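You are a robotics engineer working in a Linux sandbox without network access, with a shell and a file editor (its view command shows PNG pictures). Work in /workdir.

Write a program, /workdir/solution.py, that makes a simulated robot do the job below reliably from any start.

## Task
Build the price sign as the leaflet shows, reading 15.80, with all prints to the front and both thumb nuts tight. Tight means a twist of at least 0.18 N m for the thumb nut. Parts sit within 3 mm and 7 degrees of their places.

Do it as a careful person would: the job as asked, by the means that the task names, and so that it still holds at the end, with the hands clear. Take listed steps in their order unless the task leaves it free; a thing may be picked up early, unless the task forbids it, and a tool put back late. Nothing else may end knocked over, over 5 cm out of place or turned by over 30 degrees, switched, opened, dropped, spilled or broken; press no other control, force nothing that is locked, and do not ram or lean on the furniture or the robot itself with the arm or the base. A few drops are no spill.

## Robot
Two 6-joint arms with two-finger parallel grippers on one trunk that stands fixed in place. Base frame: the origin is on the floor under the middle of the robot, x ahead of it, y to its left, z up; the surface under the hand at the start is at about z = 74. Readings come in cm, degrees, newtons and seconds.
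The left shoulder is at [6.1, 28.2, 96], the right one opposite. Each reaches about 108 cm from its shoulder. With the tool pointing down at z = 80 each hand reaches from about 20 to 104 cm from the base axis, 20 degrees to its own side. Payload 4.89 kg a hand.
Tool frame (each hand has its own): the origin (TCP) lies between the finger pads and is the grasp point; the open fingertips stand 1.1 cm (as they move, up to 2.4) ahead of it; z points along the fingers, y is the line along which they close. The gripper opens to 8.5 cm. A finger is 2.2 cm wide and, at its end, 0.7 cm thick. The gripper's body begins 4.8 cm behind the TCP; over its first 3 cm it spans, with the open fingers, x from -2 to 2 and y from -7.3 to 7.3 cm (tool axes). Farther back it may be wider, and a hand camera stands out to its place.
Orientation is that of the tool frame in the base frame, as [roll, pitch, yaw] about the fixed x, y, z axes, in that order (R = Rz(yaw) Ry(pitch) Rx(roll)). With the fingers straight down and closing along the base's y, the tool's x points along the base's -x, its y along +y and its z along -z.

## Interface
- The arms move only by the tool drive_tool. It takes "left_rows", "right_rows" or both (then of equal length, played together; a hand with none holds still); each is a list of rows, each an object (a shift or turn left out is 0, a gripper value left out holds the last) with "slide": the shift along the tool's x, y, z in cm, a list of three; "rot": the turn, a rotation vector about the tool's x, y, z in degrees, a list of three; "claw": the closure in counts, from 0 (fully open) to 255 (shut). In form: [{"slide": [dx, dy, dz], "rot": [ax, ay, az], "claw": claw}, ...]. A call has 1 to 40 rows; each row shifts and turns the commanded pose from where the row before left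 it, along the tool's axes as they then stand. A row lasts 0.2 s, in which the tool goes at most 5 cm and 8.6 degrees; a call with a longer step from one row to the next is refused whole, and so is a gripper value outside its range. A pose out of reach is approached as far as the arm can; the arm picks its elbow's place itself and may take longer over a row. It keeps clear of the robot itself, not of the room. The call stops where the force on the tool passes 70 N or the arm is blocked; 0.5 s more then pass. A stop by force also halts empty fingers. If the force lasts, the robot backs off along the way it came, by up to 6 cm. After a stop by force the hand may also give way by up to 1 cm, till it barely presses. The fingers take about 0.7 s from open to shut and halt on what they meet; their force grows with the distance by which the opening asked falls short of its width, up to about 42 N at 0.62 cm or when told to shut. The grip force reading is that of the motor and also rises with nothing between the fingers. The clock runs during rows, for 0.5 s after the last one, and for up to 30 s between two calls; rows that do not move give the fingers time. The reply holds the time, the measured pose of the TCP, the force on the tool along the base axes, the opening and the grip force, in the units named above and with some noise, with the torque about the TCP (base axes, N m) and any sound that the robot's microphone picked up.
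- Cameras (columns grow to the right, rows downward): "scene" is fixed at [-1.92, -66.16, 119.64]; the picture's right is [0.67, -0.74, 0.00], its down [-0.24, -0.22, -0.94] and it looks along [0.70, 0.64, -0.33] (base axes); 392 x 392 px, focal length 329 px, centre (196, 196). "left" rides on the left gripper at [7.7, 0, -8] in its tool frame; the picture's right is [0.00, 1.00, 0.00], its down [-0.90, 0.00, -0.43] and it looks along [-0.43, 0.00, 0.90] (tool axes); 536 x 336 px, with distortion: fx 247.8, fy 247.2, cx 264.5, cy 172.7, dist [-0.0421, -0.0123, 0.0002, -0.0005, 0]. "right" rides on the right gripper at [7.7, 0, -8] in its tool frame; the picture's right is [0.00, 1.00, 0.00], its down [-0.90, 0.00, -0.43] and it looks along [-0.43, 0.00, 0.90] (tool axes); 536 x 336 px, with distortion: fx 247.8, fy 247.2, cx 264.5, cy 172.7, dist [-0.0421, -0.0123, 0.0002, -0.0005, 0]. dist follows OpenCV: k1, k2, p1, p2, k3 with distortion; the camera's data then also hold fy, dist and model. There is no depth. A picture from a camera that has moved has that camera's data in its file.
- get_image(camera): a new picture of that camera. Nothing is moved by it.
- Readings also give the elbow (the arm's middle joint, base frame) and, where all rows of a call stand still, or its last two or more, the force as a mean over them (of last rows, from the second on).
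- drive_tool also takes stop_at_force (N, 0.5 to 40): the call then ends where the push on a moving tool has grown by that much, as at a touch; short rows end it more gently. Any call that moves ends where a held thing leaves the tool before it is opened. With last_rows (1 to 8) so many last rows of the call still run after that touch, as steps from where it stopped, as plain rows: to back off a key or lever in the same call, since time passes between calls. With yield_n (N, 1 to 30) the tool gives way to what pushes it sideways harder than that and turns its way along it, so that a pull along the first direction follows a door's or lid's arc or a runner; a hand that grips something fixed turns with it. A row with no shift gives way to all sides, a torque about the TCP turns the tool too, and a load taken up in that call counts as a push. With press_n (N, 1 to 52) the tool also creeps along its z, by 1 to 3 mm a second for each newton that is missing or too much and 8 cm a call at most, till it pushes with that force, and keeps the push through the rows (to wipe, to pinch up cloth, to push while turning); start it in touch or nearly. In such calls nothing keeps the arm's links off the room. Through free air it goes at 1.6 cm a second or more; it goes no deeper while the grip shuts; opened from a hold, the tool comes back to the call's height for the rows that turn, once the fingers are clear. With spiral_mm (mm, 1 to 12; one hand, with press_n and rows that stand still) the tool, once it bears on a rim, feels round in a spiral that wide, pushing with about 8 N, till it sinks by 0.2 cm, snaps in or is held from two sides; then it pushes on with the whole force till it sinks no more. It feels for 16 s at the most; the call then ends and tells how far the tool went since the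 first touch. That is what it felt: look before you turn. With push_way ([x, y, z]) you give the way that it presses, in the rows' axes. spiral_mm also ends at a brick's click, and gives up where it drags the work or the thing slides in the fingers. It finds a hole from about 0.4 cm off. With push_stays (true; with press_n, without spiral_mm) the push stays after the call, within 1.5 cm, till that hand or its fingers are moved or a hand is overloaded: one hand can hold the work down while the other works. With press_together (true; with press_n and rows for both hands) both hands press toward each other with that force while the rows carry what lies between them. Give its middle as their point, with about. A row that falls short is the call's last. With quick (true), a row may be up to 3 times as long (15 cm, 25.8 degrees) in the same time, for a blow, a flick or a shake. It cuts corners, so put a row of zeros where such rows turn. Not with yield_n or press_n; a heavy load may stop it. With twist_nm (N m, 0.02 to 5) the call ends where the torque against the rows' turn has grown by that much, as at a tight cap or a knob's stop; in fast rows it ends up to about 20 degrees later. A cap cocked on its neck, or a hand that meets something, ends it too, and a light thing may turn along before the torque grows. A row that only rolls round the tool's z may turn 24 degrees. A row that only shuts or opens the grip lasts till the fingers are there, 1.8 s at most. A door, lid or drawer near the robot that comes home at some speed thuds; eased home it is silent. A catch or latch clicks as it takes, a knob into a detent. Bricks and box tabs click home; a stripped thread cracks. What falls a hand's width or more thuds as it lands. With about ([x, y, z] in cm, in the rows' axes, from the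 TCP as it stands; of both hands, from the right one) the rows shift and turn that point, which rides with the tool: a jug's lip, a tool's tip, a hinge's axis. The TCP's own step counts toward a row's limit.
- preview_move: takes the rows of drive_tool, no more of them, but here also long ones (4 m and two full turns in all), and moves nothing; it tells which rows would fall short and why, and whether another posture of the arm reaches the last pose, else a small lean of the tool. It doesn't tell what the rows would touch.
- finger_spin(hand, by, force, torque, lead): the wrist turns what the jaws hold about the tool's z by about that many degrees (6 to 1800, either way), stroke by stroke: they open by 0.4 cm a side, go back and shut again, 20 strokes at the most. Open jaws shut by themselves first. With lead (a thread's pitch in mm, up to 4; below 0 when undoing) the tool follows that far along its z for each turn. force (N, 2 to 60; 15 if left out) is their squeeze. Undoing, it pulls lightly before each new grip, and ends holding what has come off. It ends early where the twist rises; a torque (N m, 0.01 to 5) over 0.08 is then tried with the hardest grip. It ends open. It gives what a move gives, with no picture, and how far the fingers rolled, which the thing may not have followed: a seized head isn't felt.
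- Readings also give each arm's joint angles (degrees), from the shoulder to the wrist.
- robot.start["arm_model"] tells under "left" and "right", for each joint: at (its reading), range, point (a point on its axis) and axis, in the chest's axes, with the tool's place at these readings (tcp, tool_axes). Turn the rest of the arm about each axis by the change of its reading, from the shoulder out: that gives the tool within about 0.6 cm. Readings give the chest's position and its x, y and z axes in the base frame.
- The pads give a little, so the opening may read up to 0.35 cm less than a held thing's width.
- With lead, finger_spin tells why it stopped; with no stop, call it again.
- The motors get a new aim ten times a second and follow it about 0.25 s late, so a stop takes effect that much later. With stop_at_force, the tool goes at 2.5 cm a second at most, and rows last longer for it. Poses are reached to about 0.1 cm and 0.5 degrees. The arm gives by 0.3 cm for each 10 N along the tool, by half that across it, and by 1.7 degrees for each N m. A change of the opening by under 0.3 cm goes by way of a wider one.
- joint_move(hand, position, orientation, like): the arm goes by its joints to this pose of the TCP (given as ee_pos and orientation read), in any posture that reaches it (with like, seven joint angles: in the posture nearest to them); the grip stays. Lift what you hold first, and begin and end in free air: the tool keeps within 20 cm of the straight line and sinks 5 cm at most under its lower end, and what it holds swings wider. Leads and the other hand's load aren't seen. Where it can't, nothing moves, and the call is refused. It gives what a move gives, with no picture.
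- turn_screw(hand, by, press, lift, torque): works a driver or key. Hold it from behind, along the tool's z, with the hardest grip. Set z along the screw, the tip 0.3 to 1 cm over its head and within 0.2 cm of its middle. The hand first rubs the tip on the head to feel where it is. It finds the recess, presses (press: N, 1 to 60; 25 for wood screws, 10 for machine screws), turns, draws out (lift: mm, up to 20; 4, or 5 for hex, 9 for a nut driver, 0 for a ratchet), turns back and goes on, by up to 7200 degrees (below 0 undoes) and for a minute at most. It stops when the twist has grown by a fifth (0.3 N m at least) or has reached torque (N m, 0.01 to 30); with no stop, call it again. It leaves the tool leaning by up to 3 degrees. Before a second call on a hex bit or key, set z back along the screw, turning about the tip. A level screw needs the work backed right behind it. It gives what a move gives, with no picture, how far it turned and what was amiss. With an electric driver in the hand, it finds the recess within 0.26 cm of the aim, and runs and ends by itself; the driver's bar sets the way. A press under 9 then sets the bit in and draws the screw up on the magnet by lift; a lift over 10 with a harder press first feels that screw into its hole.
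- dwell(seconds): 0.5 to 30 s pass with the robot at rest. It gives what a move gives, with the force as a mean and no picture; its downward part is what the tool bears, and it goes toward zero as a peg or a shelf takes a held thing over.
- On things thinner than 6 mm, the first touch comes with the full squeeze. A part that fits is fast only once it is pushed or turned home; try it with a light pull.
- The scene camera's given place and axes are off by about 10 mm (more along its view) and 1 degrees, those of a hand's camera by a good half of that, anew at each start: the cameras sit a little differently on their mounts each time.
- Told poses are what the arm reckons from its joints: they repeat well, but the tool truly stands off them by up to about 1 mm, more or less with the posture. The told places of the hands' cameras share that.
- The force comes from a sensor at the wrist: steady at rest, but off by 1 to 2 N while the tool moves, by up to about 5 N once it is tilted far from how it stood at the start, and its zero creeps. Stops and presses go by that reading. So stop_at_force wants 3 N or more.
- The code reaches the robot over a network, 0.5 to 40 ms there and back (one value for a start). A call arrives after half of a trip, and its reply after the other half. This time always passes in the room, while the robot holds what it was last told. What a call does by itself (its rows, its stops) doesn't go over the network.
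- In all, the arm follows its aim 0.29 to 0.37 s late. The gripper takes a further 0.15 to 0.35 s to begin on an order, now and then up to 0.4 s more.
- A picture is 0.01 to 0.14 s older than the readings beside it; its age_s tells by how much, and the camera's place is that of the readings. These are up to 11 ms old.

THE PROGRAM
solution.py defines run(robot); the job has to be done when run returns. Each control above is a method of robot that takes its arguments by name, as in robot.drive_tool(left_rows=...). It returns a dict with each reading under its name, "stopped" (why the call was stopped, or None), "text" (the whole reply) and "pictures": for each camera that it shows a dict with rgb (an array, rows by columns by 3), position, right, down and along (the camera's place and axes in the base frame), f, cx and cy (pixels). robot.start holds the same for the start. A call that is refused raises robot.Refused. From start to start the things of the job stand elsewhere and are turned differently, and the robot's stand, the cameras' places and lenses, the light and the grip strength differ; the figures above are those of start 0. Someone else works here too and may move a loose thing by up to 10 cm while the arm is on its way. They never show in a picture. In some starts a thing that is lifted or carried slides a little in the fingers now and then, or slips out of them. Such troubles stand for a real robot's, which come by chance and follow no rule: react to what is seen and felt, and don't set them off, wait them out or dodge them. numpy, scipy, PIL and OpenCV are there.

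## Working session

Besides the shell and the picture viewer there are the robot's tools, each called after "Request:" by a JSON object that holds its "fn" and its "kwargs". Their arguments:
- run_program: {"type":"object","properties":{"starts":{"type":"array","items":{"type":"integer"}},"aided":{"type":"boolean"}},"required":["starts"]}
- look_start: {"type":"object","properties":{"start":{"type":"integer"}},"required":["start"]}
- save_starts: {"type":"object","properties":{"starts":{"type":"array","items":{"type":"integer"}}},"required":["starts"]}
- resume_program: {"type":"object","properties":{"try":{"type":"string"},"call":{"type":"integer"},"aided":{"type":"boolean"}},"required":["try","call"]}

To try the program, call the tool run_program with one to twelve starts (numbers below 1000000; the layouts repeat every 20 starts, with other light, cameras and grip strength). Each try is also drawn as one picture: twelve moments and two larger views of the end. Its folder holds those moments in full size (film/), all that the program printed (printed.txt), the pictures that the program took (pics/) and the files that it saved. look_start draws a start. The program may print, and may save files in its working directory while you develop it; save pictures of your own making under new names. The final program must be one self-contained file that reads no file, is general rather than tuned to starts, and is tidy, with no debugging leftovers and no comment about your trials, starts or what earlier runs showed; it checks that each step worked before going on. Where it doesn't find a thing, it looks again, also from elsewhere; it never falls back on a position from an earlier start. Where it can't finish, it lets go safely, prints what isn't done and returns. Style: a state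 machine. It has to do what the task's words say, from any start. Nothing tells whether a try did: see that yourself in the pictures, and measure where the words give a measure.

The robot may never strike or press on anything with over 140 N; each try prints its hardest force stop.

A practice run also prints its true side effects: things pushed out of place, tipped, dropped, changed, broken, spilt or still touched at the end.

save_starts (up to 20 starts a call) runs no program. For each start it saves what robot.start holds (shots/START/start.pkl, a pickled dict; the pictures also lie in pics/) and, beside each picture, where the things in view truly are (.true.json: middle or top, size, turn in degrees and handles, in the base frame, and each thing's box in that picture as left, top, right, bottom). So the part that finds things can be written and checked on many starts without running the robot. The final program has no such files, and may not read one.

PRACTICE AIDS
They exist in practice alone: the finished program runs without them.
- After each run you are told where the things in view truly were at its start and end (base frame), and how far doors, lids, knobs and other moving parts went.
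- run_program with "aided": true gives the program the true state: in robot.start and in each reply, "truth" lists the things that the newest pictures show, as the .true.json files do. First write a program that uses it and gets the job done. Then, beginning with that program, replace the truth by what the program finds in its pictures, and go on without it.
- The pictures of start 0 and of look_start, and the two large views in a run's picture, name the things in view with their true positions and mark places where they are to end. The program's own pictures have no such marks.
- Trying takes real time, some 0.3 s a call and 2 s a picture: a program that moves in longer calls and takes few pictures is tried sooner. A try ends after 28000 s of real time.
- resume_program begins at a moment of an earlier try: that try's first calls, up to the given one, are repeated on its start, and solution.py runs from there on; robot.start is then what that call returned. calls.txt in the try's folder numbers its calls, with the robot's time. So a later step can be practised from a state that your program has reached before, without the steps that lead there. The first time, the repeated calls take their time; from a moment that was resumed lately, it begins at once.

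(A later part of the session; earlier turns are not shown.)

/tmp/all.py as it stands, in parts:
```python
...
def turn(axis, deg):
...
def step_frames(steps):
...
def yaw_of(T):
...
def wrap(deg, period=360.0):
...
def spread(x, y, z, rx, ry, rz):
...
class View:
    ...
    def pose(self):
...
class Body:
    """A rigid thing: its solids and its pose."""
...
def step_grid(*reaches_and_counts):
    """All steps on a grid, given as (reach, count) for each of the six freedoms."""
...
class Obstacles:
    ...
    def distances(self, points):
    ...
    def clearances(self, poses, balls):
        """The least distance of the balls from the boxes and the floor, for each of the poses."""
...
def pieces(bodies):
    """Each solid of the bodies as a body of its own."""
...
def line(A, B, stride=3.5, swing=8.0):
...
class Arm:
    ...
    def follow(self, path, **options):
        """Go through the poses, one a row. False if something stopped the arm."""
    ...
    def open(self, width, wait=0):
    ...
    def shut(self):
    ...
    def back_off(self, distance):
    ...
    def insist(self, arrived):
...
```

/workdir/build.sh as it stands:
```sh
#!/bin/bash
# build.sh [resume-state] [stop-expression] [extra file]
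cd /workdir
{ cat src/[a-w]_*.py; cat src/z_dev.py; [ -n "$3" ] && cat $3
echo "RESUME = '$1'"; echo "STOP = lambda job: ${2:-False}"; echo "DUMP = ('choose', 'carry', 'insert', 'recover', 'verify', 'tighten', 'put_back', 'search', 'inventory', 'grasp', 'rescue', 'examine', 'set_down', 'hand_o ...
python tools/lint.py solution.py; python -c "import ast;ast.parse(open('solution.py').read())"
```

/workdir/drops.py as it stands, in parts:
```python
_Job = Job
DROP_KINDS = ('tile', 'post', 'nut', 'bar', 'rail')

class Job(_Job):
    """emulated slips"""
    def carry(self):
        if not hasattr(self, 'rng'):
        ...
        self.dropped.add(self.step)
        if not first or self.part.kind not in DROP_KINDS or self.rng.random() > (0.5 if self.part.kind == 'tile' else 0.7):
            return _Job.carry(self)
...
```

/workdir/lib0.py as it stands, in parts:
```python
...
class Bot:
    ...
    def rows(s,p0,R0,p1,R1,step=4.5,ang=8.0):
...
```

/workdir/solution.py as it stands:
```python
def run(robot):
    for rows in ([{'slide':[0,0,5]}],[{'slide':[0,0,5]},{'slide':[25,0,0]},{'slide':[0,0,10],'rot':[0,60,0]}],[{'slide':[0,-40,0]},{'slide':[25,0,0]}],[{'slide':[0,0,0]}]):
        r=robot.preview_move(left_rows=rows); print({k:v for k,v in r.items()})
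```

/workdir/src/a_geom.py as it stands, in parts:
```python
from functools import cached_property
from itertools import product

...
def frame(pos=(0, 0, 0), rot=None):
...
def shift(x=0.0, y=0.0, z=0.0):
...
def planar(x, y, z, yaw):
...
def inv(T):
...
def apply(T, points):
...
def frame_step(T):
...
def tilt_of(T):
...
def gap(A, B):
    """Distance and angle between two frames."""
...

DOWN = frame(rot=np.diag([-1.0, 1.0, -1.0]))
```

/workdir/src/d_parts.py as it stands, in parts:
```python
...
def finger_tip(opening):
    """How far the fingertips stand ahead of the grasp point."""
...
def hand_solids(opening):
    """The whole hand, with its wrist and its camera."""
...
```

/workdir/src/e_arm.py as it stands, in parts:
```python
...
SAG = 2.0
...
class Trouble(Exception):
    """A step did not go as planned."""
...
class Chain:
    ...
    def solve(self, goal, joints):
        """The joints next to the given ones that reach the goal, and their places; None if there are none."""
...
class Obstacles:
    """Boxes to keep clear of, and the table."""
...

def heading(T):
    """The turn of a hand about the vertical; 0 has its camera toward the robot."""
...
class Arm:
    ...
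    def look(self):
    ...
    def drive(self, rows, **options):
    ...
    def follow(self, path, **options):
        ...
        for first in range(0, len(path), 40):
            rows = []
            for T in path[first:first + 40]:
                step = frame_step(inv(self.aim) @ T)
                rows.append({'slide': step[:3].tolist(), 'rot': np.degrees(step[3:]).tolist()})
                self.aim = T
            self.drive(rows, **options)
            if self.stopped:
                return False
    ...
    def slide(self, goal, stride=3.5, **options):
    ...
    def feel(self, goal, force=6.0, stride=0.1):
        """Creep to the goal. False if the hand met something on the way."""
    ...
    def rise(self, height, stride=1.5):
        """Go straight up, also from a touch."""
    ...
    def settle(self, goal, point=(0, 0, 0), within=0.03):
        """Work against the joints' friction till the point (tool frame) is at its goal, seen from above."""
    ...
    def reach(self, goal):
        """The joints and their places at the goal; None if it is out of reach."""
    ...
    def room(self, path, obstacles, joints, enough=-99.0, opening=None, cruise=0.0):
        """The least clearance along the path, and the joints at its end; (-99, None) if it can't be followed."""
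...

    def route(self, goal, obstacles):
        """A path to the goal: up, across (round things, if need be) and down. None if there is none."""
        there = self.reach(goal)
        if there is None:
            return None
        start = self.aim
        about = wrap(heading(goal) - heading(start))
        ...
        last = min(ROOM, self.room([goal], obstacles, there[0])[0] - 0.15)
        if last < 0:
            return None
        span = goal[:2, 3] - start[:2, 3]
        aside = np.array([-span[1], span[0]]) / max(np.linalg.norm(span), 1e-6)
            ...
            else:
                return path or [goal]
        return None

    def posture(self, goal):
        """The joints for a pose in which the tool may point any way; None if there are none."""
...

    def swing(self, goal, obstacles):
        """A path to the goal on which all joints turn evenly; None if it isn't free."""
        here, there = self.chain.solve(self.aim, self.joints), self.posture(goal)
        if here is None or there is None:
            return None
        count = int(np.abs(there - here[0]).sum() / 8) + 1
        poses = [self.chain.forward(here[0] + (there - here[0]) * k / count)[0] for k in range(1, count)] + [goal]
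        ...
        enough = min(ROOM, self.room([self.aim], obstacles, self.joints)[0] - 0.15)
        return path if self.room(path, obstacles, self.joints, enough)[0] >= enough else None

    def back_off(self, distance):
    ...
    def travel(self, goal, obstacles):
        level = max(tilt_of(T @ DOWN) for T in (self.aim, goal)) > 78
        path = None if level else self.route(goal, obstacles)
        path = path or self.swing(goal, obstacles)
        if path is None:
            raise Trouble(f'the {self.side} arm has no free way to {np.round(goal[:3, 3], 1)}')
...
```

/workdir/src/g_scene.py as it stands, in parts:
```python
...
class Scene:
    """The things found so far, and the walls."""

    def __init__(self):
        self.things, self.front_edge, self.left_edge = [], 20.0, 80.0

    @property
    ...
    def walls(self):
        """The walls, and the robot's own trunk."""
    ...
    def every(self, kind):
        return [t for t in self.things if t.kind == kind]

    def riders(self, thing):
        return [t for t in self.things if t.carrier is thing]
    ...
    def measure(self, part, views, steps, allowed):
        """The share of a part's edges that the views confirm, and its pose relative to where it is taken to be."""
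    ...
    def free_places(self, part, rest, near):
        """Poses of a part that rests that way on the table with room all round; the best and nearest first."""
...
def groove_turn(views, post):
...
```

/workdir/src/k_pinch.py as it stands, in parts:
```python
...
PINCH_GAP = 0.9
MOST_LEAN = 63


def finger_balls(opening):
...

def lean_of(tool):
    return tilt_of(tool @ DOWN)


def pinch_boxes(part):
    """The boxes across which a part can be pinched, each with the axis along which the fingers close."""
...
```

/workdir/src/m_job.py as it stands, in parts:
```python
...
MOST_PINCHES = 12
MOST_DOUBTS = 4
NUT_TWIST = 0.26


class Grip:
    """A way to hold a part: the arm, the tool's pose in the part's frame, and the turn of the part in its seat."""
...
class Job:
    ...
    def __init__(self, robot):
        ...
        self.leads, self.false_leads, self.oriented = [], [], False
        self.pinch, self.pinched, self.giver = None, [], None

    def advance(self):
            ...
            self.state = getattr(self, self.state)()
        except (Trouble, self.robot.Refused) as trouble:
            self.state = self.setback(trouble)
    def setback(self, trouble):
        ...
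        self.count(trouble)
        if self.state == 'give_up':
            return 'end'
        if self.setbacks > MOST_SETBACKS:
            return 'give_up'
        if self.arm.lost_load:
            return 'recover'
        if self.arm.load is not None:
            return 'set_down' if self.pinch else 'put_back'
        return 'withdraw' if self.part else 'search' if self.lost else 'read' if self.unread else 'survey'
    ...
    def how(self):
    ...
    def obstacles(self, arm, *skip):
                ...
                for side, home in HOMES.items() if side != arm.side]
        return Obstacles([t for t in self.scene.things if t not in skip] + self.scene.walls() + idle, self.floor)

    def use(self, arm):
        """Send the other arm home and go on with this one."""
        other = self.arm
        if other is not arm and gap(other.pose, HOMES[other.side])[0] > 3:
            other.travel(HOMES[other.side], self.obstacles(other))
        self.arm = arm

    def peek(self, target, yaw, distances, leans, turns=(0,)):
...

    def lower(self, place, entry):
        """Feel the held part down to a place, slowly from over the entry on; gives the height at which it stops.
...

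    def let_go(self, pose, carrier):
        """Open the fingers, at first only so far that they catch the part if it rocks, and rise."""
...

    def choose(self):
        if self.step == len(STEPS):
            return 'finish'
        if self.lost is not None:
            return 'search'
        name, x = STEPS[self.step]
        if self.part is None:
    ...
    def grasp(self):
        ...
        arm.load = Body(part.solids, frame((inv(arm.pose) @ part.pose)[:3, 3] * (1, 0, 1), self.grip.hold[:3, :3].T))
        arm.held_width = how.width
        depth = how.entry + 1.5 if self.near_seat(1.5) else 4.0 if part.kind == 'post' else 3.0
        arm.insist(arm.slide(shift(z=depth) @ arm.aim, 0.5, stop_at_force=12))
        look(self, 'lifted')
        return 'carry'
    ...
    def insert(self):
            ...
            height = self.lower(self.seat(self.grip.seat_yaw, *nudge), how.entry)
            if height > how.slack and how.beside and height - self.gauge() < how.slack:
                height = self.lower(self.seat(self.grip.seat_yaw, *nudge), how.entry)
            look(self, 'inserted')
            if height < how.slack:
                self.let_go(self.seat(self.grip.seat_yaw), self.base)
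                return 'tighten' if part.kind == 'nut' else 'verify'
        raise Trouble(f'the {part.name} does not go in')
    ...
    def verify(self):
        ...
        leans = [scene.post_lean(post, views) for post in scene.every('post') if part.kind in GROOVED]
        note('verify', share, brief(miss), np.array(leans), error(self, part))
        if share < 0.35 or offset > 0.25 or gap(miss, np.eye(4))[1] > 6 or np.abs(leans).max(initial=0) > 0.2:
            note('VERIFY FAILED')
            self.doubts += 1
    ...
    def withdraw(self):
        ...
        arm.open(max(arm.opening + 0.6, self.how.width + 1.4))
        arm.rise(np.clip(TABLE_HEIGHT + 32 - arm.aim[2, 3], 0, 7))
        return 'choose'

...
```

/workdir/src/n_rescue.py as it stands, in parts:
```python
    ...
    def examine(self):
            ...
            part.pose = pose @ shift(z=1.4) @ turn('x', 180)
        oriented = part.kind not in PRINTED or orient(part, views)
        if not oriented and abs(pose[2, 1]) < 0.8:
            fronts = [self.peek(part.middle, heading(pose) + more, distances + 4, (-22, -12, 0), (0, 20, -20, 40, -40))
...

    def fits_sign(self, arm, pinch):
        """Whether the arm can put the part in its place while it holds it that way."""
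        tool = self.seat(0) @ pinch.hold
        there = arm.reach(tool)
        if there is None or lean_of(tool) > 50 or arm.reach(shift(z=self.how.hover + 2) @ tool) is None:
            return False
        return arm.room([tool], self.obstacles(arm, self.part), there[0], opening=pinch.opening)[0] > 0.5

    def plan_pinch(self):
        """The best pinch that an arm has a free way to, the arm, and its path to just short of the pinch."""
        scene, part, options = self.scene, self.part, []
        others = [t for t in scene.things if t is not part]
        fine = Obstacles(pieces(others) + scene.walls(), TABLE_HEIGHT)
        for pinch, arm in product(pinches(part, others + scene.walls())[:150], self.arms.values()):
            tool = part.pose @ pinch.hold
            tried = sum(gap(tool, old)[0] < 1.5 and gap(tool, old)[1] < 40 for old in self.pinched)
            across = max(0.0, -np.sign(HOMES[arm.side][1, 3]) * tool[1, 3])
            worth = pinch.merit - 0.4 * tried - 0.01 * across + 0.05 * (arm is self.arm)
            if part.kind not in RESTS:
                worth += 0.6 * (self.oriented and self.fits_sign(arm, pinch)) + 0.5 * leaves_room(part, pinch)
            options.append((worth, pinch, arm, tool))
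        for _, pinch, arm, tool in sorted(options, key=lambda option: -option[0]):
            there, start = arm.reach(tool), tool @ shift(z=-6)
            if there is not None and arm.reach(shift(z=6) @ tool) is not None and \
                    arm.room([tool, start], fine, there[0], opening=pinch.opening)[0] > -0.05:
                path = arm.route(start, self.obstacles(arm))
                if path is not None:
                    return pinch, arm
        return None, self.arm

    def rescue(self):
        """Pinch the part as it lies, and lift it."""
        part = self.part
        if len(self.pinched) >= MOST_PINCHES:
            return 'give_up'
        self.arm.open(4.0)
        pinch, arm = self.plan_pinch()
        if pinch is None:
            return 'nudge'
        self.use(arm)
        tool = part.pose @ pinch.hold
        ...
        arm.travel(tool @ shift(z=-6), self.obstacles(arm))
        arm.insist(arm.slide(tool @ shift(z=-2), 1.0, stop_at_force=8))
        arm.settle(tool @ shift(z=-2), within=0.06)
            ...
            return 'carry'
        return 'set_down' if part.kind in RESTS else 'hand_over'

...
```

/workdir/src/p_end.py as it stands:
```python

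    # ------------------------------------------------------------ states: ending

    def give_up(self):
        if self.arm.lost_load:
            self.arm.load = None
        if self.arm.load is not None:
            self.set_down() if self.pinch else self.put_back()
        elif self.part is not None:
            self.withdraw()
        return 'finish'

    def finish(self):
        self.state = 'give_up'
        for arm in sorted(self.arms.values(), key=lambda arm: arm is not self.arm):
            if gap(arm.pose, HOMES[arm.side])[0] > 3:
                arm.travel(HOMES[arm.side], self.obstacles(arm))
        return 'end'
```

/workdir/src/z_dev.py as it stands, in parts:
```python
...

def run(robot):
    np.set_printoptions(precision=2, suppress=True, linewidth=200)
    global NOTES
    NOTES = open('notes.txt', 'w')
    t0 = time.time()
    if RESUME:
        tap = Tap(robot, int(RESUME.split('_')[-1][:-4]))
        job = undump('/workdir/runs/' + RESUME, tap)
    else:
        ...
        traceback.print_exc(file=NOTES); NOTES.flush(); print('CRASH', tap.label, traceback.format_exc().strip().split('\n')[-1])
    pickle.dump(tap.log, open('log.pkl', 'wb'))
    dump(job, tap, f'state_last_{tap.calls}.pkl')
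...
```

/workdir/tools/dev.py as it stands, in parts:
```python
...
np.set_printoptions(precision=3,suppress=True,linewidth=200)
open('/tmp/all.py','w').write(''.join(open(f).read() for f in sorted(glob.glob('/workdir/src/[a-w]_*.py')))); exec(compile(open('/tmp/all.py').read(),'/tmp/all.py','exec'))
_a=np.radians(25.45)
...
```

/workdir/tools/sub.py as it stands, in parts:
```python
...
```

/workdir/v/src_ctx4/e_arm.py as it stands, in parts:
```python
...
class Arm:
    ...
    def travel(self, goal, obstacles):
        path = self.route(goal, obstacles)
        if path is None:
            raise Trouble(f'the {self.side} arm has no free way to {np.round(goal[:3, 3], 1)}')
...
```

```bash
cd /workdir; python - <<'E'
import pickle,glob,numpy as np
for f in sorted(glob.glob('runs/023*/log.pkl'))+sorted(glob.glob('runs/025*/log.pkl')):
    L=pickle.load(open(f,'rb'))
    e=[(max(r[4].get('left_joint angles',[0]*7)[3],r[4].get('right_joint angles',[0]*7)[3]),r[2]) for r in L]
    sh=[(r[0],r[2]) for r in L if 'short' in r[4]['text']]
    print(f,max(e),sh[:5])
E
grep -n -B3 -A12 "set_down 5" runs/025_start120/notes.txt | cut -c1-200 | head -70; cat src/b_vision.py | sed -n 1,200p | grep -n "def \|class " 
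```

```text
runs/023_start54/log.pkl (139.0, 'approach nut') []
runs/023_start55/log.pkl (156.9, 'read ') []
runs/023_start56/log.pkl (157.4, 'read ') []
runs/023_start57/log.pkl (137.4, 'read ') []
runs/023_start60/log.pkl (135.6, 'read ') []
runs/023_start61/log.pkl (147.7, 'read ') []
runs/023_start62/log.pkl (138.3, 'read ') []
runs/023_start63/log.pkl (152.3, 'read ') []
runs/023_start64/log.pkl (124.2, 'calibrate ') []
runs/023_start65/log.pkl (139.1, 'read ') []
runs/023_start66/log.pkl (149.7, 'read ') []
runs/023_start67/log.pkl (156.2, 'read ') []
runs/025_start120/log.pkl (158.9, 'withdraw 0') [(401, 'set_down 0')]
runs/025_start121/log.pkl (153.8, 'rescue unit') []
runs/025_start122/log.pkl (153.7, 'examine post') [(668, 'examine post'), (742, 'examine post')]
runs/025_start123/log.pkl (157.2, 'recover 1') [(85, 'set_down 1'), (141, 'set_down 1'), (143, 'withdraw 1'), (145, 'withdraw 1'), (147, 'withdraw 1')]
runs/025_start124/log.pkl (152.6, 'examine post') [(736, 'examine post'), (738, 'examine post'), (740, 'examine post'), (760, 'recover post')]
runs/025_start125/log.pkl (144.2, 'set_down 5') []
69-[105] 196s rescue 5
70-    pinch left 0.79 0.83 lean 30.02 60.06 rest 0.0 0.0
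71-    pinched 0.89 27.6 [0.3 0.  0.4] [-0.03  0.1   0.04 -0.19  0.01 -0.09]
72:[115] 219s set_down 5
73-    set stopped in row 17 (l [-0.7  0.3 -0.2] [ 0.02 -0.02  0.08 -0.1   0.06  0.13]
74-[124] 241s examine 5
75-    merit 0 0.0
76-[125] 242s examine 5
77-    SETBACK examine the 5 was not found
78-[125] 242s withdraw 5
79-[127] 276s choose 5
80-[127] 276s recover 5
81-    trace [0.76 0.75] [0.04 0.06]
82-    trace [0.87 0.87 0.86] [0.07 0.07 0.07]
83-    trace [0.85 0.88 0.86] [0.07 0.07 0.07]
84-    trace [0.   0.04] [0. 0.]
16:class Solid:
19:    def __init__(self, material, pose, half, is_round=False):
23:    def moved(self, T):
27:def box(material, xs, ys, zs, pose=np.eye(4)):
32:def rod(material, x, y, radius, zs):
36:def both(size, middle=0.0):
40:def outline(solid, eye, spacing):
44:    def along(length):
77:def cast(eye, rays, placed):
106:class Camera:
109:    def __init__(self, picture, mount):
117:    def balance(self, views, gain):
123:    def bend(self, p):
131:    def pixels(self, points):
135:    def rays(self, pixels):
142:    def inside(self, pixels, margin=0.0):
146:class View:
149:    def __init__(self, camera, rgb, tool, masks):
155:    def pose(self):
159:    def gradient(self):
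163:    def pixels(self, points):
166:    def rays(self, pixels):
169:    def on_level(self, pixels, z):
173:    def sample(self, pixels, image=None):
```

```bash
cd /workdir; cp -r src /tmp/src_ctx7; python - <<'E'
exec(open('/workdir/tools/sub.py').read())
# ---- arm
sub('src/e_arm.py',
'''def heading(T):''','''def rows_through(start, poses):
    steps = [frame_step(inv(A) @ B) for A, B in zip([start] + poses, poses)]
    return [{'slide': step[:3].tolist(), 'rot': np.degrees(step[3:]).tolist()} for step in steps]


def heading(T):''',
'''            rows = []
            for T in path[first:first + 40]:
                step = frame_step(inv(self.aim) @ T)
                rows.append({'slide': step[:3].tolist(), 'rot': np.degrees(step[3:]).tolist()})
                self.aim = T
            self.drive(rows, **options)
''','''            poses = path[first:first + 40]
            rows, self.aim = rows_through(self.aim, poses), poses[-1]
            self.drive(rows, **options)
''',
'''    def route(self, goal, obstacles):
        """A path to the goal: up, across (round things, if need be) and down. None if there is none."""
        there = self.reach(goal)
        if there is None:
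            return None
''','''    def can_follow(self, path):
        """Whether the robot finds the path in reach and clear of its own body."""
        poses = [path[k] for k in np.unique(np.linspace(0, len(path) - 1, 40).round().astype(int))]
        return 'short' not in self.robot.preview_move(**{f'{self.side}_rows': rows_through(self.aim, poses)})['text']

    def route(self, goal, obstacles, then=()):
        """A free path to the goal, from which the arm can go on through the poses in then; None if there is none."""
        paths = chain(islice(self.arches(goal, obstacles), 3), self.swings(goal, obstacles))
        return next((path for path in paths if self.can_follow(path + list(then))), None)

    def arches(self, goal, obstacles):
        """The free paths to the goal that go up, across (round things, if need be) and down."""
        there = self.reach(goal)
        if there is None or max(lean_of(self.aim), lean_of(goal)) > 78:
            return
''',
'''        if last < 0:
            return None
''','''        if last < 0:
            return
''',
'''                return path or [goal]
        return None
''','''                yield path or [goal]
''',
'''    def swing(self, goal, obstacles):
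        """A path to the goal on which all joints turn evenly; None if it isn't free."""
        here, there = self.chain.solve(self.aim, self.joints), self.posture(goal)
        if here is None or there is None:
            return None
''','''    def swings(self, goal, obstacles):
        """For a hand that leans far, the path to the goal on which all joints turn evenly, if it is free."""
        if max(lean_of(self.aim), lean_of(goal)) < 35:
            return
        here, there = self.chain.solve(self.aim, self.joints), self.posture(goal)
        if here is None or there is None:
            return
''',
'''        return path if self.room(path, obstacles, self.joints, enough)[0] >= enough else None
''','''        if self.room(path, obstacles, self.joints, enough)[0] >= enough:
            yield path
''',
'''        level = max(tilt_of(T @ DOWN) for T in (self.aim, goal)) > 78
        path = None if level else self.route(goal, obstacles)
        path = path or self.swing(goal, obstacles)
''','''        path = self.route(goal, obstacles)
''')
sub('src/a_geom.py','from itertools import product','from itertools import chain, islice, product',
'''DOWN = frame(rot=np.diag([-1.0, 1.0, -1.0]))
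''','''DOWN = frame(rot=np.diag([-1.0, 1.0, -1.0]))


def lean_of(tool):
    return tilt_of(tool @ DOWN)
''')
sub('src/k_pinch.py','''def lean_of(tool):
    return tilt_of(tool @ DOWN)


''','')
# ---- scene
sub('src/g_scene.py',
'''    """The things found so far, and the walls."""

    def __init__(self):
        self.things, self.front_edge, self.left_edge = [], 20.0, 80.0
''','''    """The things found so far, the walls and, while both hands are at one part, the one that keeps still."""

    def __init__(self):
        self.things, self.front_edge, self.left_edge = [], 20.0, 80.0
        self.hand = []
''',
'''        return [t for t in self.things
                if thing not in (t, t.carrier) and np.linalg.norm(t.pose[:2, 3] - thing.pose[:2, 3]) < 35]
''','''        return self.hand + [t for t in self.things
                            if thing not in (t, t.carrier) and np.linalg.norm(t.pose[:2, 3] - thing.pose[:2, 3]) < 35]
''')
# ---- job
sub('src/m_job.py',
'''        except (Trouble, self.robot.Refused) as trouble:''','''        except (Trouble, self.robot.Refused, ValueError) as trouble:
            if isinstance(trouble, ValueError): note('VALUEERROR', __import__('traceback').format_exc())''',
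'''        if self.arm.lost_load:
            return 'recover'
        if self.arm.load is not None:
''','''        if self.giver is not None and self.arm.load is not None:
            return 'part_hands'
        if self.arm.lost_load:
            return 'recover'
        if self.arm.load is not None:
''',
'''        return Obstacles([t for t in self.scene.things if t not in skip] + self.scene.walls() + idle, self.floor)
''','''        things = [t for t in self.scene.things if t not in skip]
        return Obstacles(things + self.scene.walls() + (self.scene.hand or idle), self.floor)

    def other(self, arm):
        return self.arms['left' if arm.side == 'right' else 'right']
''',
'''        other = self.arm
        if other is not arm and gap(other.pose, HOMES[other.side])[0] > 3:
            other.travel(HOMES[other.side], self.obstacles(other))
        self.arm = arm
''','''        if self.arm is not arm:
            self.go_home(self.arm)
        self.arm = arm

    def go_home(self, arm):
        if gap(arm.pose, HOMES[arm.side])[0] > 3:
            arm.travel(HOMES[arm.side], self.obstacles(arm))

    def stand_up(self):
        """Raise the empty hand, and bring it upright if it leans far."""
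        arm = self.arm
        arm.slide(shift(z=np.clip(TABLE_HEIGHT + 32 - arm.aim[2, 3], 0, 8)) @ arm.aim, 1.5, stop_at_force=30)
        if lean_of(arm.aim) > 35:
            x, y, z = arm.aim[:3, 3]
            arm.travel(planar(np.clip(x, 42, 65), np.clip(y, -35, 35), max(z, TABLE_HEIGHT + 30), 0) @ DOWN,
                       self.obstacles(arm))
''')
cut('src/m_job.py','    def lower(self','    def let_go','''    def lower(self, place, entry, clear=0.0):
        """Feel the held part down to a place, slowly from over the entry on, or from the height clear if that is more;
        gives the height at which it stops. Between the posts it stops just short, for a push would spread them."""
        arm, foot, height = self.arm, self.arm.load.pose[:3, 3], max(entry + SAG, clear)
        start = self.over(place, height)
        if start[2, 3] > arm.aim[2, 3]:
            arm.rise(start[2, 3] - arm.aim[2, 3], 0.7)
        if arm.slide(start, 1.0, stop_at_force=8):
            arm.settle(start, foot, 0.05)
            pressed = self.part.kind not in GROOVED or place[2, 3] < TABLE_HEIGHT + RACK_RIM
            arm.feel(shift(z=-height + (-OVERTRAVEL if pressed else 0.25)) @ arm.aim)
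        note('stopped', str(arm.stopped)[:20], arm.force, arm.torque, brief(inv(place) @ arm.pose @ arm.load.pose))
        return apply(arm.pose, foot)[2] - place[2, 3]

    def gauge(self, height):
        """Touch the held part, which stopped at that height, down beside its place to learn how far it has slid
        in the fingers."""
        (dx, dy), entry = self.how.beside, self.how.entry
        spot = self.seat(self.grip.seat_yaw, -dx if STEPS[self.step][1] > 0 else dx, dy)
        slid = self.lower(spot, entry, height + entry + 0.3)
        self.arm.load.pose = self.arm.load.pose @ shift(z=-slid)
        note('SLID', slid)
        if slid > 3.5:
            raise Trouble(f'the {self.part.name} meets something on its way down')
        return slid

''')
sub('src/m_job.py',
'''height - self.gauge() < how.slack:''','''height - self.gauge(height) < how.slack:''',
'''            look(self, 'inserted')
''','''            look(self, 'inserted')
            if height < 0.15 - OVERTRAVEL:
                raise Trouble(f'nothing bears the {part.name}')
''',
'''NUT_TWIST = 0.26
''','''NUT_TWIST = 0.26
OVERTRAVEL = 0.8
''',
'''        arm.held_width = how.width
        depth''','''        arm.held_width = how.width
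        if self.giver is not None:
            return 'part_hands'
        depth''',
'''        note('verify', share, brief(miss), np.array(leans), error(self, part))
        if share < 0.35 or offset > 0.25 or gap(miss, np.eye(4))[1] > 6 or np.abs(leans).max(initial=0) > 0.2:
''','''        angle = gap(miss, np.eye(4))[1] + (part.kind == 'post' and groove_turn(views, part) or 0)
        note('verify', share, brief(miss), np.array(leans), error(self, part))
        if share < 0.35 or offset > 0.25 or angle > 6 or np.abs(leans).max(initial=0) > 0.2:
''',
'''        arm.rise(np.clip(TABLE_HEIGHT + 32 - arm.aim[2, 3], 0, 7))
''','''        self.stand_up()
''')
E
grep -n "swing" src/*.py
```

```text
src/e_arm.py:123:def line(A, B, stride=3.5, swing=8.0):
src/e_arm.py:125:    return between(A, B, max(1, int(np.ceil(max(distance / stride, angle / swing) - 1e-6))))
src/e_arm.py:279:        paths = chain(islice(self.arches(goal, obstacles), 3), self.swings(goal, obstacles))
src/e_arm.py:329:    def swings(self, goal, obstacles):
src/g_scene.py:104:        swing = STILL if thing.kind == 'nut' else (min(12, 70 * reach / length), 9)
src/g_scene.py:105:        snap(body, views, others, step_grid((reach, 17), (reach, 17), STILL, STILL, STILL, swing))
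```

```bash
cd /workdir; python - <<'E'
exec(open('/workdir/tools/sub.py').read())
sub('src/m_job.py','''        self.arm.load.pose = self.arm.load.pose @ shift(z=-slid)
        note('SLID', slid)
        if slid > 3.5:
            raise Trouble(f'the {self.part.name} meets something on its way down')
''','''        note('SLID', slid)
        if slid > 3.9:
            raise Trouble(f'the {self.part.name} meets something on its way down')
        self.arm.load.pose = self.arm.load.pose @ shift(z=-slid)
''',
'''        self.pinch, self.pinched, self.giver = None, [], None
''','''        self.pinch, self.pinched, self.giver, self.offers = None, [], None, 0
''')
sub('src/n_rescue.py',
'''        oriented = part.kind not in PRINTED or orient(part, views)
''','''        if part.kind == 'post' and tilt_of(pose) < 10:
            part.pose = pose @ turn('z', groove_turn(views, part) or 0)
        oriented = part.kind not in PRINTED or orient(part, views)
''')
cut('src/n_rescue.py','    def fits_sign','    def rescue','''    def fits_sign(self, arm, pinch):
        """Whether the arm can put the board or the star in its place while it holds it that way."""
        tool = self.seat(0) @ pinch.hold
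        if self.part.kind in RESTS or not self.oriented or pinch.width > 1 or lean_of(tool) > 50:
            return False
        there = arm.reach(tool)
        if there is None or arm.reach(shift(z=self.how.hover + 2) @ tool) is None:
            return False
        return arm.room([tool], self.obstacles(arm, self.part), there[0], opening=pinch.opening)[0] > 0.5

    def ranked_pinches(self):
        """The pinches of the part, each with an arm, best first."""
        part, options = self.part, []
        others = [t for t in self.scene.things if t is not part] + self.scene.walls()
        for pinch, arm in product(pinches(part, others)[:200], self.arms.values()):
            tool = part.pose @ pinch.hold
            tried = sum(gap(tool, old)[0] < 1.5 and gap(tool, old)[1] < 40 for old in self.pinched)
            across = max(0.0, -np.sign(HOMES[arm.side][1, 3]) * tool[1, 3])
            worth = pinch.merit - 0.4 * tried - 0.01 * across + 0.05 * (arm is self.arm)
            if part.kind not in RESTS:
                worth += 1.2 if self.fits_sign(arm, pinch) else 1.0 * leaves_room(part, pinch)
            options.append((worth, pinch, arm))
        return [option[1:] for option in sorted(options, key=lambda option: -option[0])]

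    def reach_pinch(self):
        """Bring a hand to just short of the best pinch that it has a free way to; gives that pinch, or None."""
        scene, part = self.scene, self.part
        fine = Obstacles(pieces([t for t in scene.things if t is not part]) + scene.walls(), TABLE_HEIGHT)
        tries = {arm: 0 for arm in self.arms.values()}
        for pinch, arm in self.ranked_pinches():
            tool = part.pose @ pinch.hold
            there, start, lifted = arm.reach(tool), tool @ shift(z=-6), shift(z=6) @ tool
            if there is None or tries[arm] > 12 or arm.reach(lifted) is None or \\
                    arm.room([tool, start], fine, there[0], opening=pinch.opening)[0] < -0.05:
                continue
            tries[arm] += 1
            self.use(arm)
            arm.open(pinch.opening)
            path = arm.route(start, self.obstacles(arm), (tool, lifted))
            if path is not None:
                self.pinched.append(tool)
                arm.insist(arm.follow(path))
                return pinch
        return None

''')
cut('src/n_rescue.py','''        self.arm.open(4.0)
        pinch, arm''','''        arm.insist(arm.slide(tool @ shift(z=-2), 1.0''','''        pinch = self.reach_pinch()
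        if pinch is None:
            return 'drag'
        arm, tool = self.arm, part.pose @ pinch.hold
        direct = self.fits_sign(arm, pinch)
        note('pinch', arm.side, pinch.width, pinch.merit, 'lean', lean_of(tool), lean_of(pinch.rest @ pinch.hold), 'rest', tilt_of(pinch.rest), pinch.drop)
''')
cut('src/n_rescue.py','''        return 'set_down' if part.kind in RESTS''',None,'''        self.offers = 0
        return 'set_down' if part.kind in RESTS or not leaves_room(part, pinch) else 'offer'

    def set_down(self):
        """Bring the pinched part to its rest at a free place."""
        scene, part, arm, pinch = self.scene, self.part, self.arm, self.pinch
        obstacles = self.obstacles(arm)
        for place in scene.free_places(part, pinch.rest, arm.pose @ arm.load.pose):
            goal = self.over(place, pinch.drop)
            there, clear = arm.reach(goal), goal @ shift(z=-6)
            if there is not None and arm.room([shift(z=2.5) @ goal], obstacles, there[0])[0] > 0.3:
                path = arm.route(shift(z=4.5) @ goal, obstacles, (goal, clear, shift(z=8) @ clear))
                if path is not None:
                    break
        else:
            raise Trouble(f'the {arm.side} arm has no free way to a free place')
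        arm.insist(arm.follow(path))
        if arm.slide(shift(z=1.5) @ goal, 0.5, stop_at_force=8):
            arm.settle(shift(z=1.5) @ goal, within=0.2)
            arm.feel(shift(z=-1.5 - 0.6 * (pinch.drop == 0)) @ arm.aim, 5.0)
        note('set', str(arm.stopped)[:20], arm.force, brief(inv(place) @ arm.pose @ arm.load.pose))
        look(self, 'set')
        self.let_go(place, None)
        self.stand_up()
        scene.things.remove(part)
        self.pinch, self.leads, self.failed_grips = None, [part.middle], []
        return 'examine'

    def drag(self):
        """Press a fingertip on a part that the fingers can't get round, and draw it to where there is more room."""
        scene, part = self.scene, self.part
        others = Obstacles(pieces([t for t in scene.things if t is not part]) + scene.walls(), TABLE_HEIGHT)
        for (tool, way), arm in product(drags(part, others)[:40], (self.arm, self.other(self.arm))):
            if arm.reach(tool) is not None and arm.reach(way @ tool) is not None:
                self.use(arm)
                arm.shut()
                path = arm.route(shift(z=6) @ tool, self.obstacles(arm), (tool, way @ tool))
                if path is not None:
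                    break
        else:
            raise Trouble(f'no hand has a free way to the {part.name}')
        self.pinched.append(tool)
        note('drag', arm.side, brief(tool), way[:2, 3])
        arm.insist(arm.follow(path))
        if arm.slide(shift(z=1.0) @ tool, 0.5, stop_at_force=8) and not arm.feel(shift(z=-0.5) @ tool, 4.0):
            arm.drive(rows_through(arm.aim, line(arm.aim, way @ arm.aim, 0.4)), press_n=5, yield_n=10)
            arm.aim = arm.pose
            part.pose = way @ part.pose
        self.stand_up()
        scene.things.remove(part)
        self.leads = [part.middle]
        return 'examine'

    # ------------------------------------------------------------ states: from one hand to the other

    def offer(self):
        """Hold the board or the star, which can't stand by itself, upright in the air for the other hand."""
        scene, part, arm = self.scene, self.part, self.arm
        taker, options = self.other(arm), []
        for (x, y), yaw in product(MEETING_SPOTS, range(0, 360, 15)):
            place = planar(x, y, MEETING_HEIGHT, yaw)
            joints = arm.posture(self.over(place, 0))
            if joints is not None and taker.reach(planar(x, y, MEETING_HEIGHT + 16, 0) @ DOWN) is not None:
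                strain = abs(joints[4] - 90) + 0.5 * abs(joints[2] - 105) + 0.1 * abs(joints[5] - arm.joints[5])
                options.append((strain + 0.3 * max(0, abs(joints[3] - 90) - 60), place))
        arm.slide(shift(z=max(0.0, MEETING_HEIGHT - arm.aim[2, 3])) @ arm.aim, 2.0, stop_at_force=15)
        for _, place in sorted(options, key=lambda option: option[0])[:15]:
            goal = self.over(place, 0)
            path = arm.route(goal, self.obstacles(arm), [goal @ shift(z=-8)])
            if path is not None:
                break
        else:
            raise Trouble(f'the {arm.side} arm has no free way to the other hand')
        note('offer', brief(place), lean_of(goal))
        arm.insist(arm.follow(path))
        arm.settle(goal, within=0.2)
        scene.things.append(part)
        scene.hand = pieces([Body(hand_solids(arm.opening), arm.pose)])
        self.giver, self.arm = arm, taker
        return 'hand_over'

    def hand_over(self):
        """See with the free hand's camera how the other hand holds the part; take it if it is upright."""
        scene, part, giver = self.scene, self.part, self.giver
        giver.read(self.robot.dwell(seconds=0.5))
        part.pose, self.offers = giver.pose @ giver.load.pose, self.offers + 1
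        if giver.lost_load or self.offers > MOST_OFFERS:
            self.end_offer()
            return 'recover' if giver.lost_load else 'set_down'
        self.arm.open(8.5)
        far = heading(part.pose) + (90 if part.pose[:3, 1] @ giver.pose[:3, 2] < 0 else -90)
        views = [self.peek(part.middle, far + more, (22, 26, 30), (-22, -12, 0), (0, 15, -15)) for more in (-40, 40, 0)]
        views = [v for v in views if v is not None]
        share, miss = scene.measure(part, views, HELD_STEPS, spread(0.5, 0.3, 0.3, 4, 2, 3))
        note('offered', len(views), share, brief(miss))
        if share < 0.35:
            raise Trouble(f'the {part.name} was not seen in the {giver.side} hand')
        part.pose = part.pose @ miss
        self.oriented = self.oriented or orient(part, views)
        giver.load.pose = inv(giver.pose) @ part.pose
        traced(self, self.oriented)
        if not self.oriented:
            raise Trouble(f'the print of the {part.name} was not seen')
        if tilt_of(part.pose) > 3:
            self.end_offer()
            return 'offer'
        part.pose, self.side_view = planar(*part.pose[:3, 3], yaw_of(part.pose)), views[-1]
        return 'approach'

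    def end_offer(self):
        """Go on with the hand that holds the part."""
        self.use(self.giver)
        self.scene.things.remove(self.part)
        self.giver, self.scene.hand = None, []

    def part_hands(self):
        """Both hands hold the part: the first lets go and leaves."""
        arm, giver = self.arm, self.giver
        giver.load = None
        giver.open(self.pinch.opening)
        giver.back_off(7.0)
        self.scene.hand = pieces([Body(hand_solids(arm.opening), arm.pose),
                                  Body(arm.load.solids, arm.pose @ arm.load.pose)])
        self.go_home(giver)
        self.giver, self.pinch, self.scene.hand = None, None, []
        return 'carry'
''')
sub('src/m_job.py','''MOST_DOUBTS = 4
''','''MOST_DOUBTS = 4
MOST_OFFERS = 5
MEETING_SPOTS, MEETING_HEIGHT = [(x, y) for x in (48, 56, 64) for y in (-10, 0, 10)], TABLE_HEIGHT + 27
HELD_STEPS = step_grid((0.6, 7), (0.4, 5), (0.3, 3), (8, 5), STILL, (3, 5))
''')
open('src/k_pinch.py','a').write('''

def drags(part, others):
    """The poses in which shut fingers can press on the part, each with a shift that gives it more room; best first."""
    points, areas, _ = skin(part.solids, 260)
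    level = areas @ part.pose[2, :3] > 0.6 * np.linalg.norm(areas, axis=1)
    points, balls, found = apply(part.pose, points), finger_balls(0.0), []
    spots = sorted(points[level], key=lambda spot: np.linalg.norm(spot - part.middle))
    body = np.c_[points + (0, 0, 0.3), np.zeros(len(points))]
    for angle in np.radians(range(0, 360, 30)):
        ways = step_frames(np.outer(np.linspace(0, DRAG, 7), [np.cos(angle), np.sin(angle), 0, 0, 0, 0]))
        rooms = (others.distances(body[:, :3] + ways[1:, None, :3, 3])).min(1)
        inward = -0.01 * np.linalg.norm(apply(ways[-1], part.middle)[:2] - (55, 0))
        gain = np.minimum(rooms, 3).mean() + 5 * min(rooms.min(), 0) + inward
        for spot, yaw in product(spots[::max(1, len(spots) // 8)], range(0, 360, 45)):
            tool = planar(*spot, yaw) @ DOWN @ shift(z=-finger_tip(0.0))
            room = others.clearances(ways @ tool, balls).min()
            if room > 0.05:
                merit = gain + min(room, 0.3) - 0.1 * np.linalg.norm(spot - part.middle) - 0.001 * abs(wrap(yaw))
                found.append((merit, tool, ways[-1]))
    return [option[1:] for option in sorted(found, key=lambda option: -option[0])]
''')
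sub('src/k_pinch.py','MOST_LEAN = 63\n','MOST_LEAN = 63\nDRAG = 6.0\n')
open('src/p_end.py','w').write('''
    # ------------------------------------------------------------ states: ending

    def give_up(self):
        """Set down what a hand still holds, and let go."""
        if self.giver is not None:
            self.end_offer() if self.arm.load is None else self.part_hands()
        if self.arm.lost_load:
            self.arm.load = None
        if self.arm.load is not None:
            self.set_down() if self.pinch else self.put_back()
        elif self.part is not None:
            self.withdraw()
        return 'finish'

    def finish(self):
        self.use(self.other(self.arm))
        self.go_home(self.arm)
        return 'end'

    def report(self):
        undone = [name for name, _ in STEPS[self.step:]]
        if undone:
            say('Not done; still to be fitted:', ', '.join(undone))
        if self.unconfirmed:
            say('Fitted, but not seen to sit right:', ', '.join(self.unconfirmed))
        if not undone and not self.unconfirmed:
            say('The sign is built, and both nuts are tight.')
''')
sub('src/m_job.py','''        if self.state == 'give_up':
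            return 'end'
''','''        if self.state in ('give_up', 'finish'):
            return 'end'
''')
sub('src/z_dev.py',"    pickle.dump(tap.log","    job.report()\n    pickle.dump(tap.log")
sub('build.sh',"'hand_over', 'nudge'","'hand_over', 'drag', 'offer', 'part_hands'")
E
cat > final.sh <<'E'
#!/bin/bash
# final.sh: the program without the development lines -> solution.py
cd /workdir; python tools/strip.py > solution.py && python tools/lint.py solution.py x && python -c "import ast;ast.parse(open('solution.py').read())" && wc solution.py
E
chmod +x final.sh
cat > tools/strip.py <<'E'
import glob,re
HEAD='''"""Builds the price sign 15.80 with two arms, as a state machine (class Job).

The hand cameras find the kit by its colours and measure each part by fitting its shape to the edges in their
pictures. The parts go in one by one in the leaflet's order: they are felt down into their places and checked from
two sides, and each nut has to hold a measured twist. What was moved is looked for again, and what has slipped out
of the fingers is found, stood upright and taken anew.
"""
'''
TAIL='''

def run(robot):
    job = Job(robot)
    while job.state != 'end':
        job.advance()
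    job.report()
'''
out=[]
for l in ''.join(open(f).read() for f in sorted(glob.glob('/workdir/src/[a-w]_*.py'))).split('\n'):
    if re.match(r"\s*(note\(|check\(self|look\(self|traced\(|thing\.matches = |before = heading|if isinstance\(trouble, ValueError\): note)",l): continue
    out.append(l)
print(HEAD+'\n'.join(out).rstrip()+'\n'+TAIL,end='')
E
./final.sh; grep -n "note(\|matches" solution.py | head -20; awk 'length>120' solution.py; cat tools/lint.py
```

```text
unused local crease in __init__
unused local camera in slopes
unused local bodies in __init__
unused local T in snap
unused local signs in bounds
unused local spin in between
unused local elbow in balls
unused local misfit in read_tile
unused local spot in groove_turn
unused local names in __init__
unused local tip in finger_balls
unused local y in finger_balls
unused local body in pinch_boxes
unused local first in pinch_boxes
unused local fit in calibrate
unused local name in choose
unused local fit in approach
unused local distances in examine
unused local far in hand_over
unused globals ['POCKET_RIM', 'SOCKET_RIM']
unused attrs ['force', 'owner', 'squeeze', 'text', 'torque']
unused methods ['on_level']
long lines [654, 1206, 1363, 1376, 1382, 1652]
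  2516  15288 126363 solution.py
1220:        """Look for the thing in the mapped area and put it at the best match. False if nothing matches."""
1221:        was, matches = thing.pose, []
1227:            if not matches or score > 0.7 * matches[0][1]:
1231:                matches.append((score * (support + 0.25) * vacant, score, thing.pose, support))
1232:        best = max(matches, key=lambda match: match[0])
1454:        poses, matches = self.guesses(8000), []
1461:                matches.append((np.divide(*self.weigh(pose))[0], pose))
1463:        results = [self.polish(pose) for _, pose in sorted(matches, key=lambda match: -match[0])[:6]]
1521:    pose, centre, matches = part.pose, shift(z=part.height / 2), []
1528:        matches.append((max(scores, default=0.0), part.pose))
1529:    score, best = max(matches, key=lambda match: match[0])
        boxes = [(b.pose @ b.solids[0].pose, *bounds([s.moved(inv(b.solids[0].pose)) for s in b.solids])) for b in bodies]
                patches.append(Patch(tint, 6.0, both(width, (inv(thing.pose) @ rider.pose)[0, 3]), both(0.7), None, True))
        names, self.layer = np.unique([TINT_OF.get(MATERIALS[m], MATERIALS[m]) for m in self.materials], return_inverse=True)
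        table = box('table', (scene.front_edge + 1, scene.back_edge - 3), (-75, scene.left_edge - 1), (70, TABLE_HEIGHT - 0.3))
            tint = cv2.morphologyEx(shown[name], cv2.MORPH_CLOSE, np.ones((9, 9) if self.part.kind in PRINTED else (3, 3)))
    return hand.clearances(np.array([planar(0, 0, part.height, yaw) @ DOWN for yaw in (0, 180)]), hand_balls(2.0)).max() > 0.5
import ast,sys,builtins,symtable,re
src=open(sys.argv[1]).read(); top=symtable.symtable(src,'s','exec')
defined={s.get_name() for s in top.get_symbols() if s.is_assigned() or s.is_imported() or s.is_namespace()}
used=set()
def walk(t):
    for s in t.get_symbols():
        if s.is_referenced() and (s.is_global() or t is top):
            used.add(s.get_name())
            if s.get_name() not in defined and not hasattr(builtins,s.get_name()): print('undefined',s.get_name(),'in',t.get_name())
        if t.get_type()=='function' and s.is_local() and not s.is_referenced() and not s.is_parameter() and s.get_name()!='_' and not any(s.get_name() in [x.get_name() for x in c.get_symbols()] for c in t.get_children()): print('unused local',s.get_name(),'in',t.get_name())
    for c in t.get_children(): walk(c)
walk(top)
if len(sys.argv)>2:
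    print('unused globals',sorted(defined-used-{'run'}))
    attrs={n.attr for n in ast.walk(ast.parse(src)) if isinstance(n,ast.Attribute) and isinstance(n.ctx,ast.Load)}
    print('unused attrs',sorted({n.attr for n in ast.walk(ast.parse(src)) if isinstance(n,ast.Attribute) and isinstance(n.ctx,ast.Store)}-attrs))
    print('unused methods',[f.name for c in ast.parse(src).body if isinstance(c,ast.ClassDef) for f in c.body if isinstance(f,ast.FunctionDef) and f.name not in attrs and not f.name.startswith('__') and f"'{f.name}'" not in src])
    print('long lines',[k+1 for k,l in enumerate(src.split('\n')) if len(l)>120])
```

```bash
cd /workdir
python - <<'E'
exec(open('/workdir/tools/sub.py').read())
sub('drops.py',"DROP_KINDS = ('tile', 'post', 'nut', 'bar', 'rail')","DROP_KINDS = ('board', 'star')\nSKIP = (0, 1, 2, 3, 4, 5, 11, 12)\nCHANCE = 1.0",
"(0.5 if self.part.kind == 'tile' else 0.7)","CHANCE",
'''    def carry(self):''','''    def choose(self):
        while self.step in SKIP:
            self.step += 1
        return _Job.choose(self)

    def carry(self):''')
E
./build.sh "" False drops.py | grep -v "unused local"
```

```text
(no output)
```

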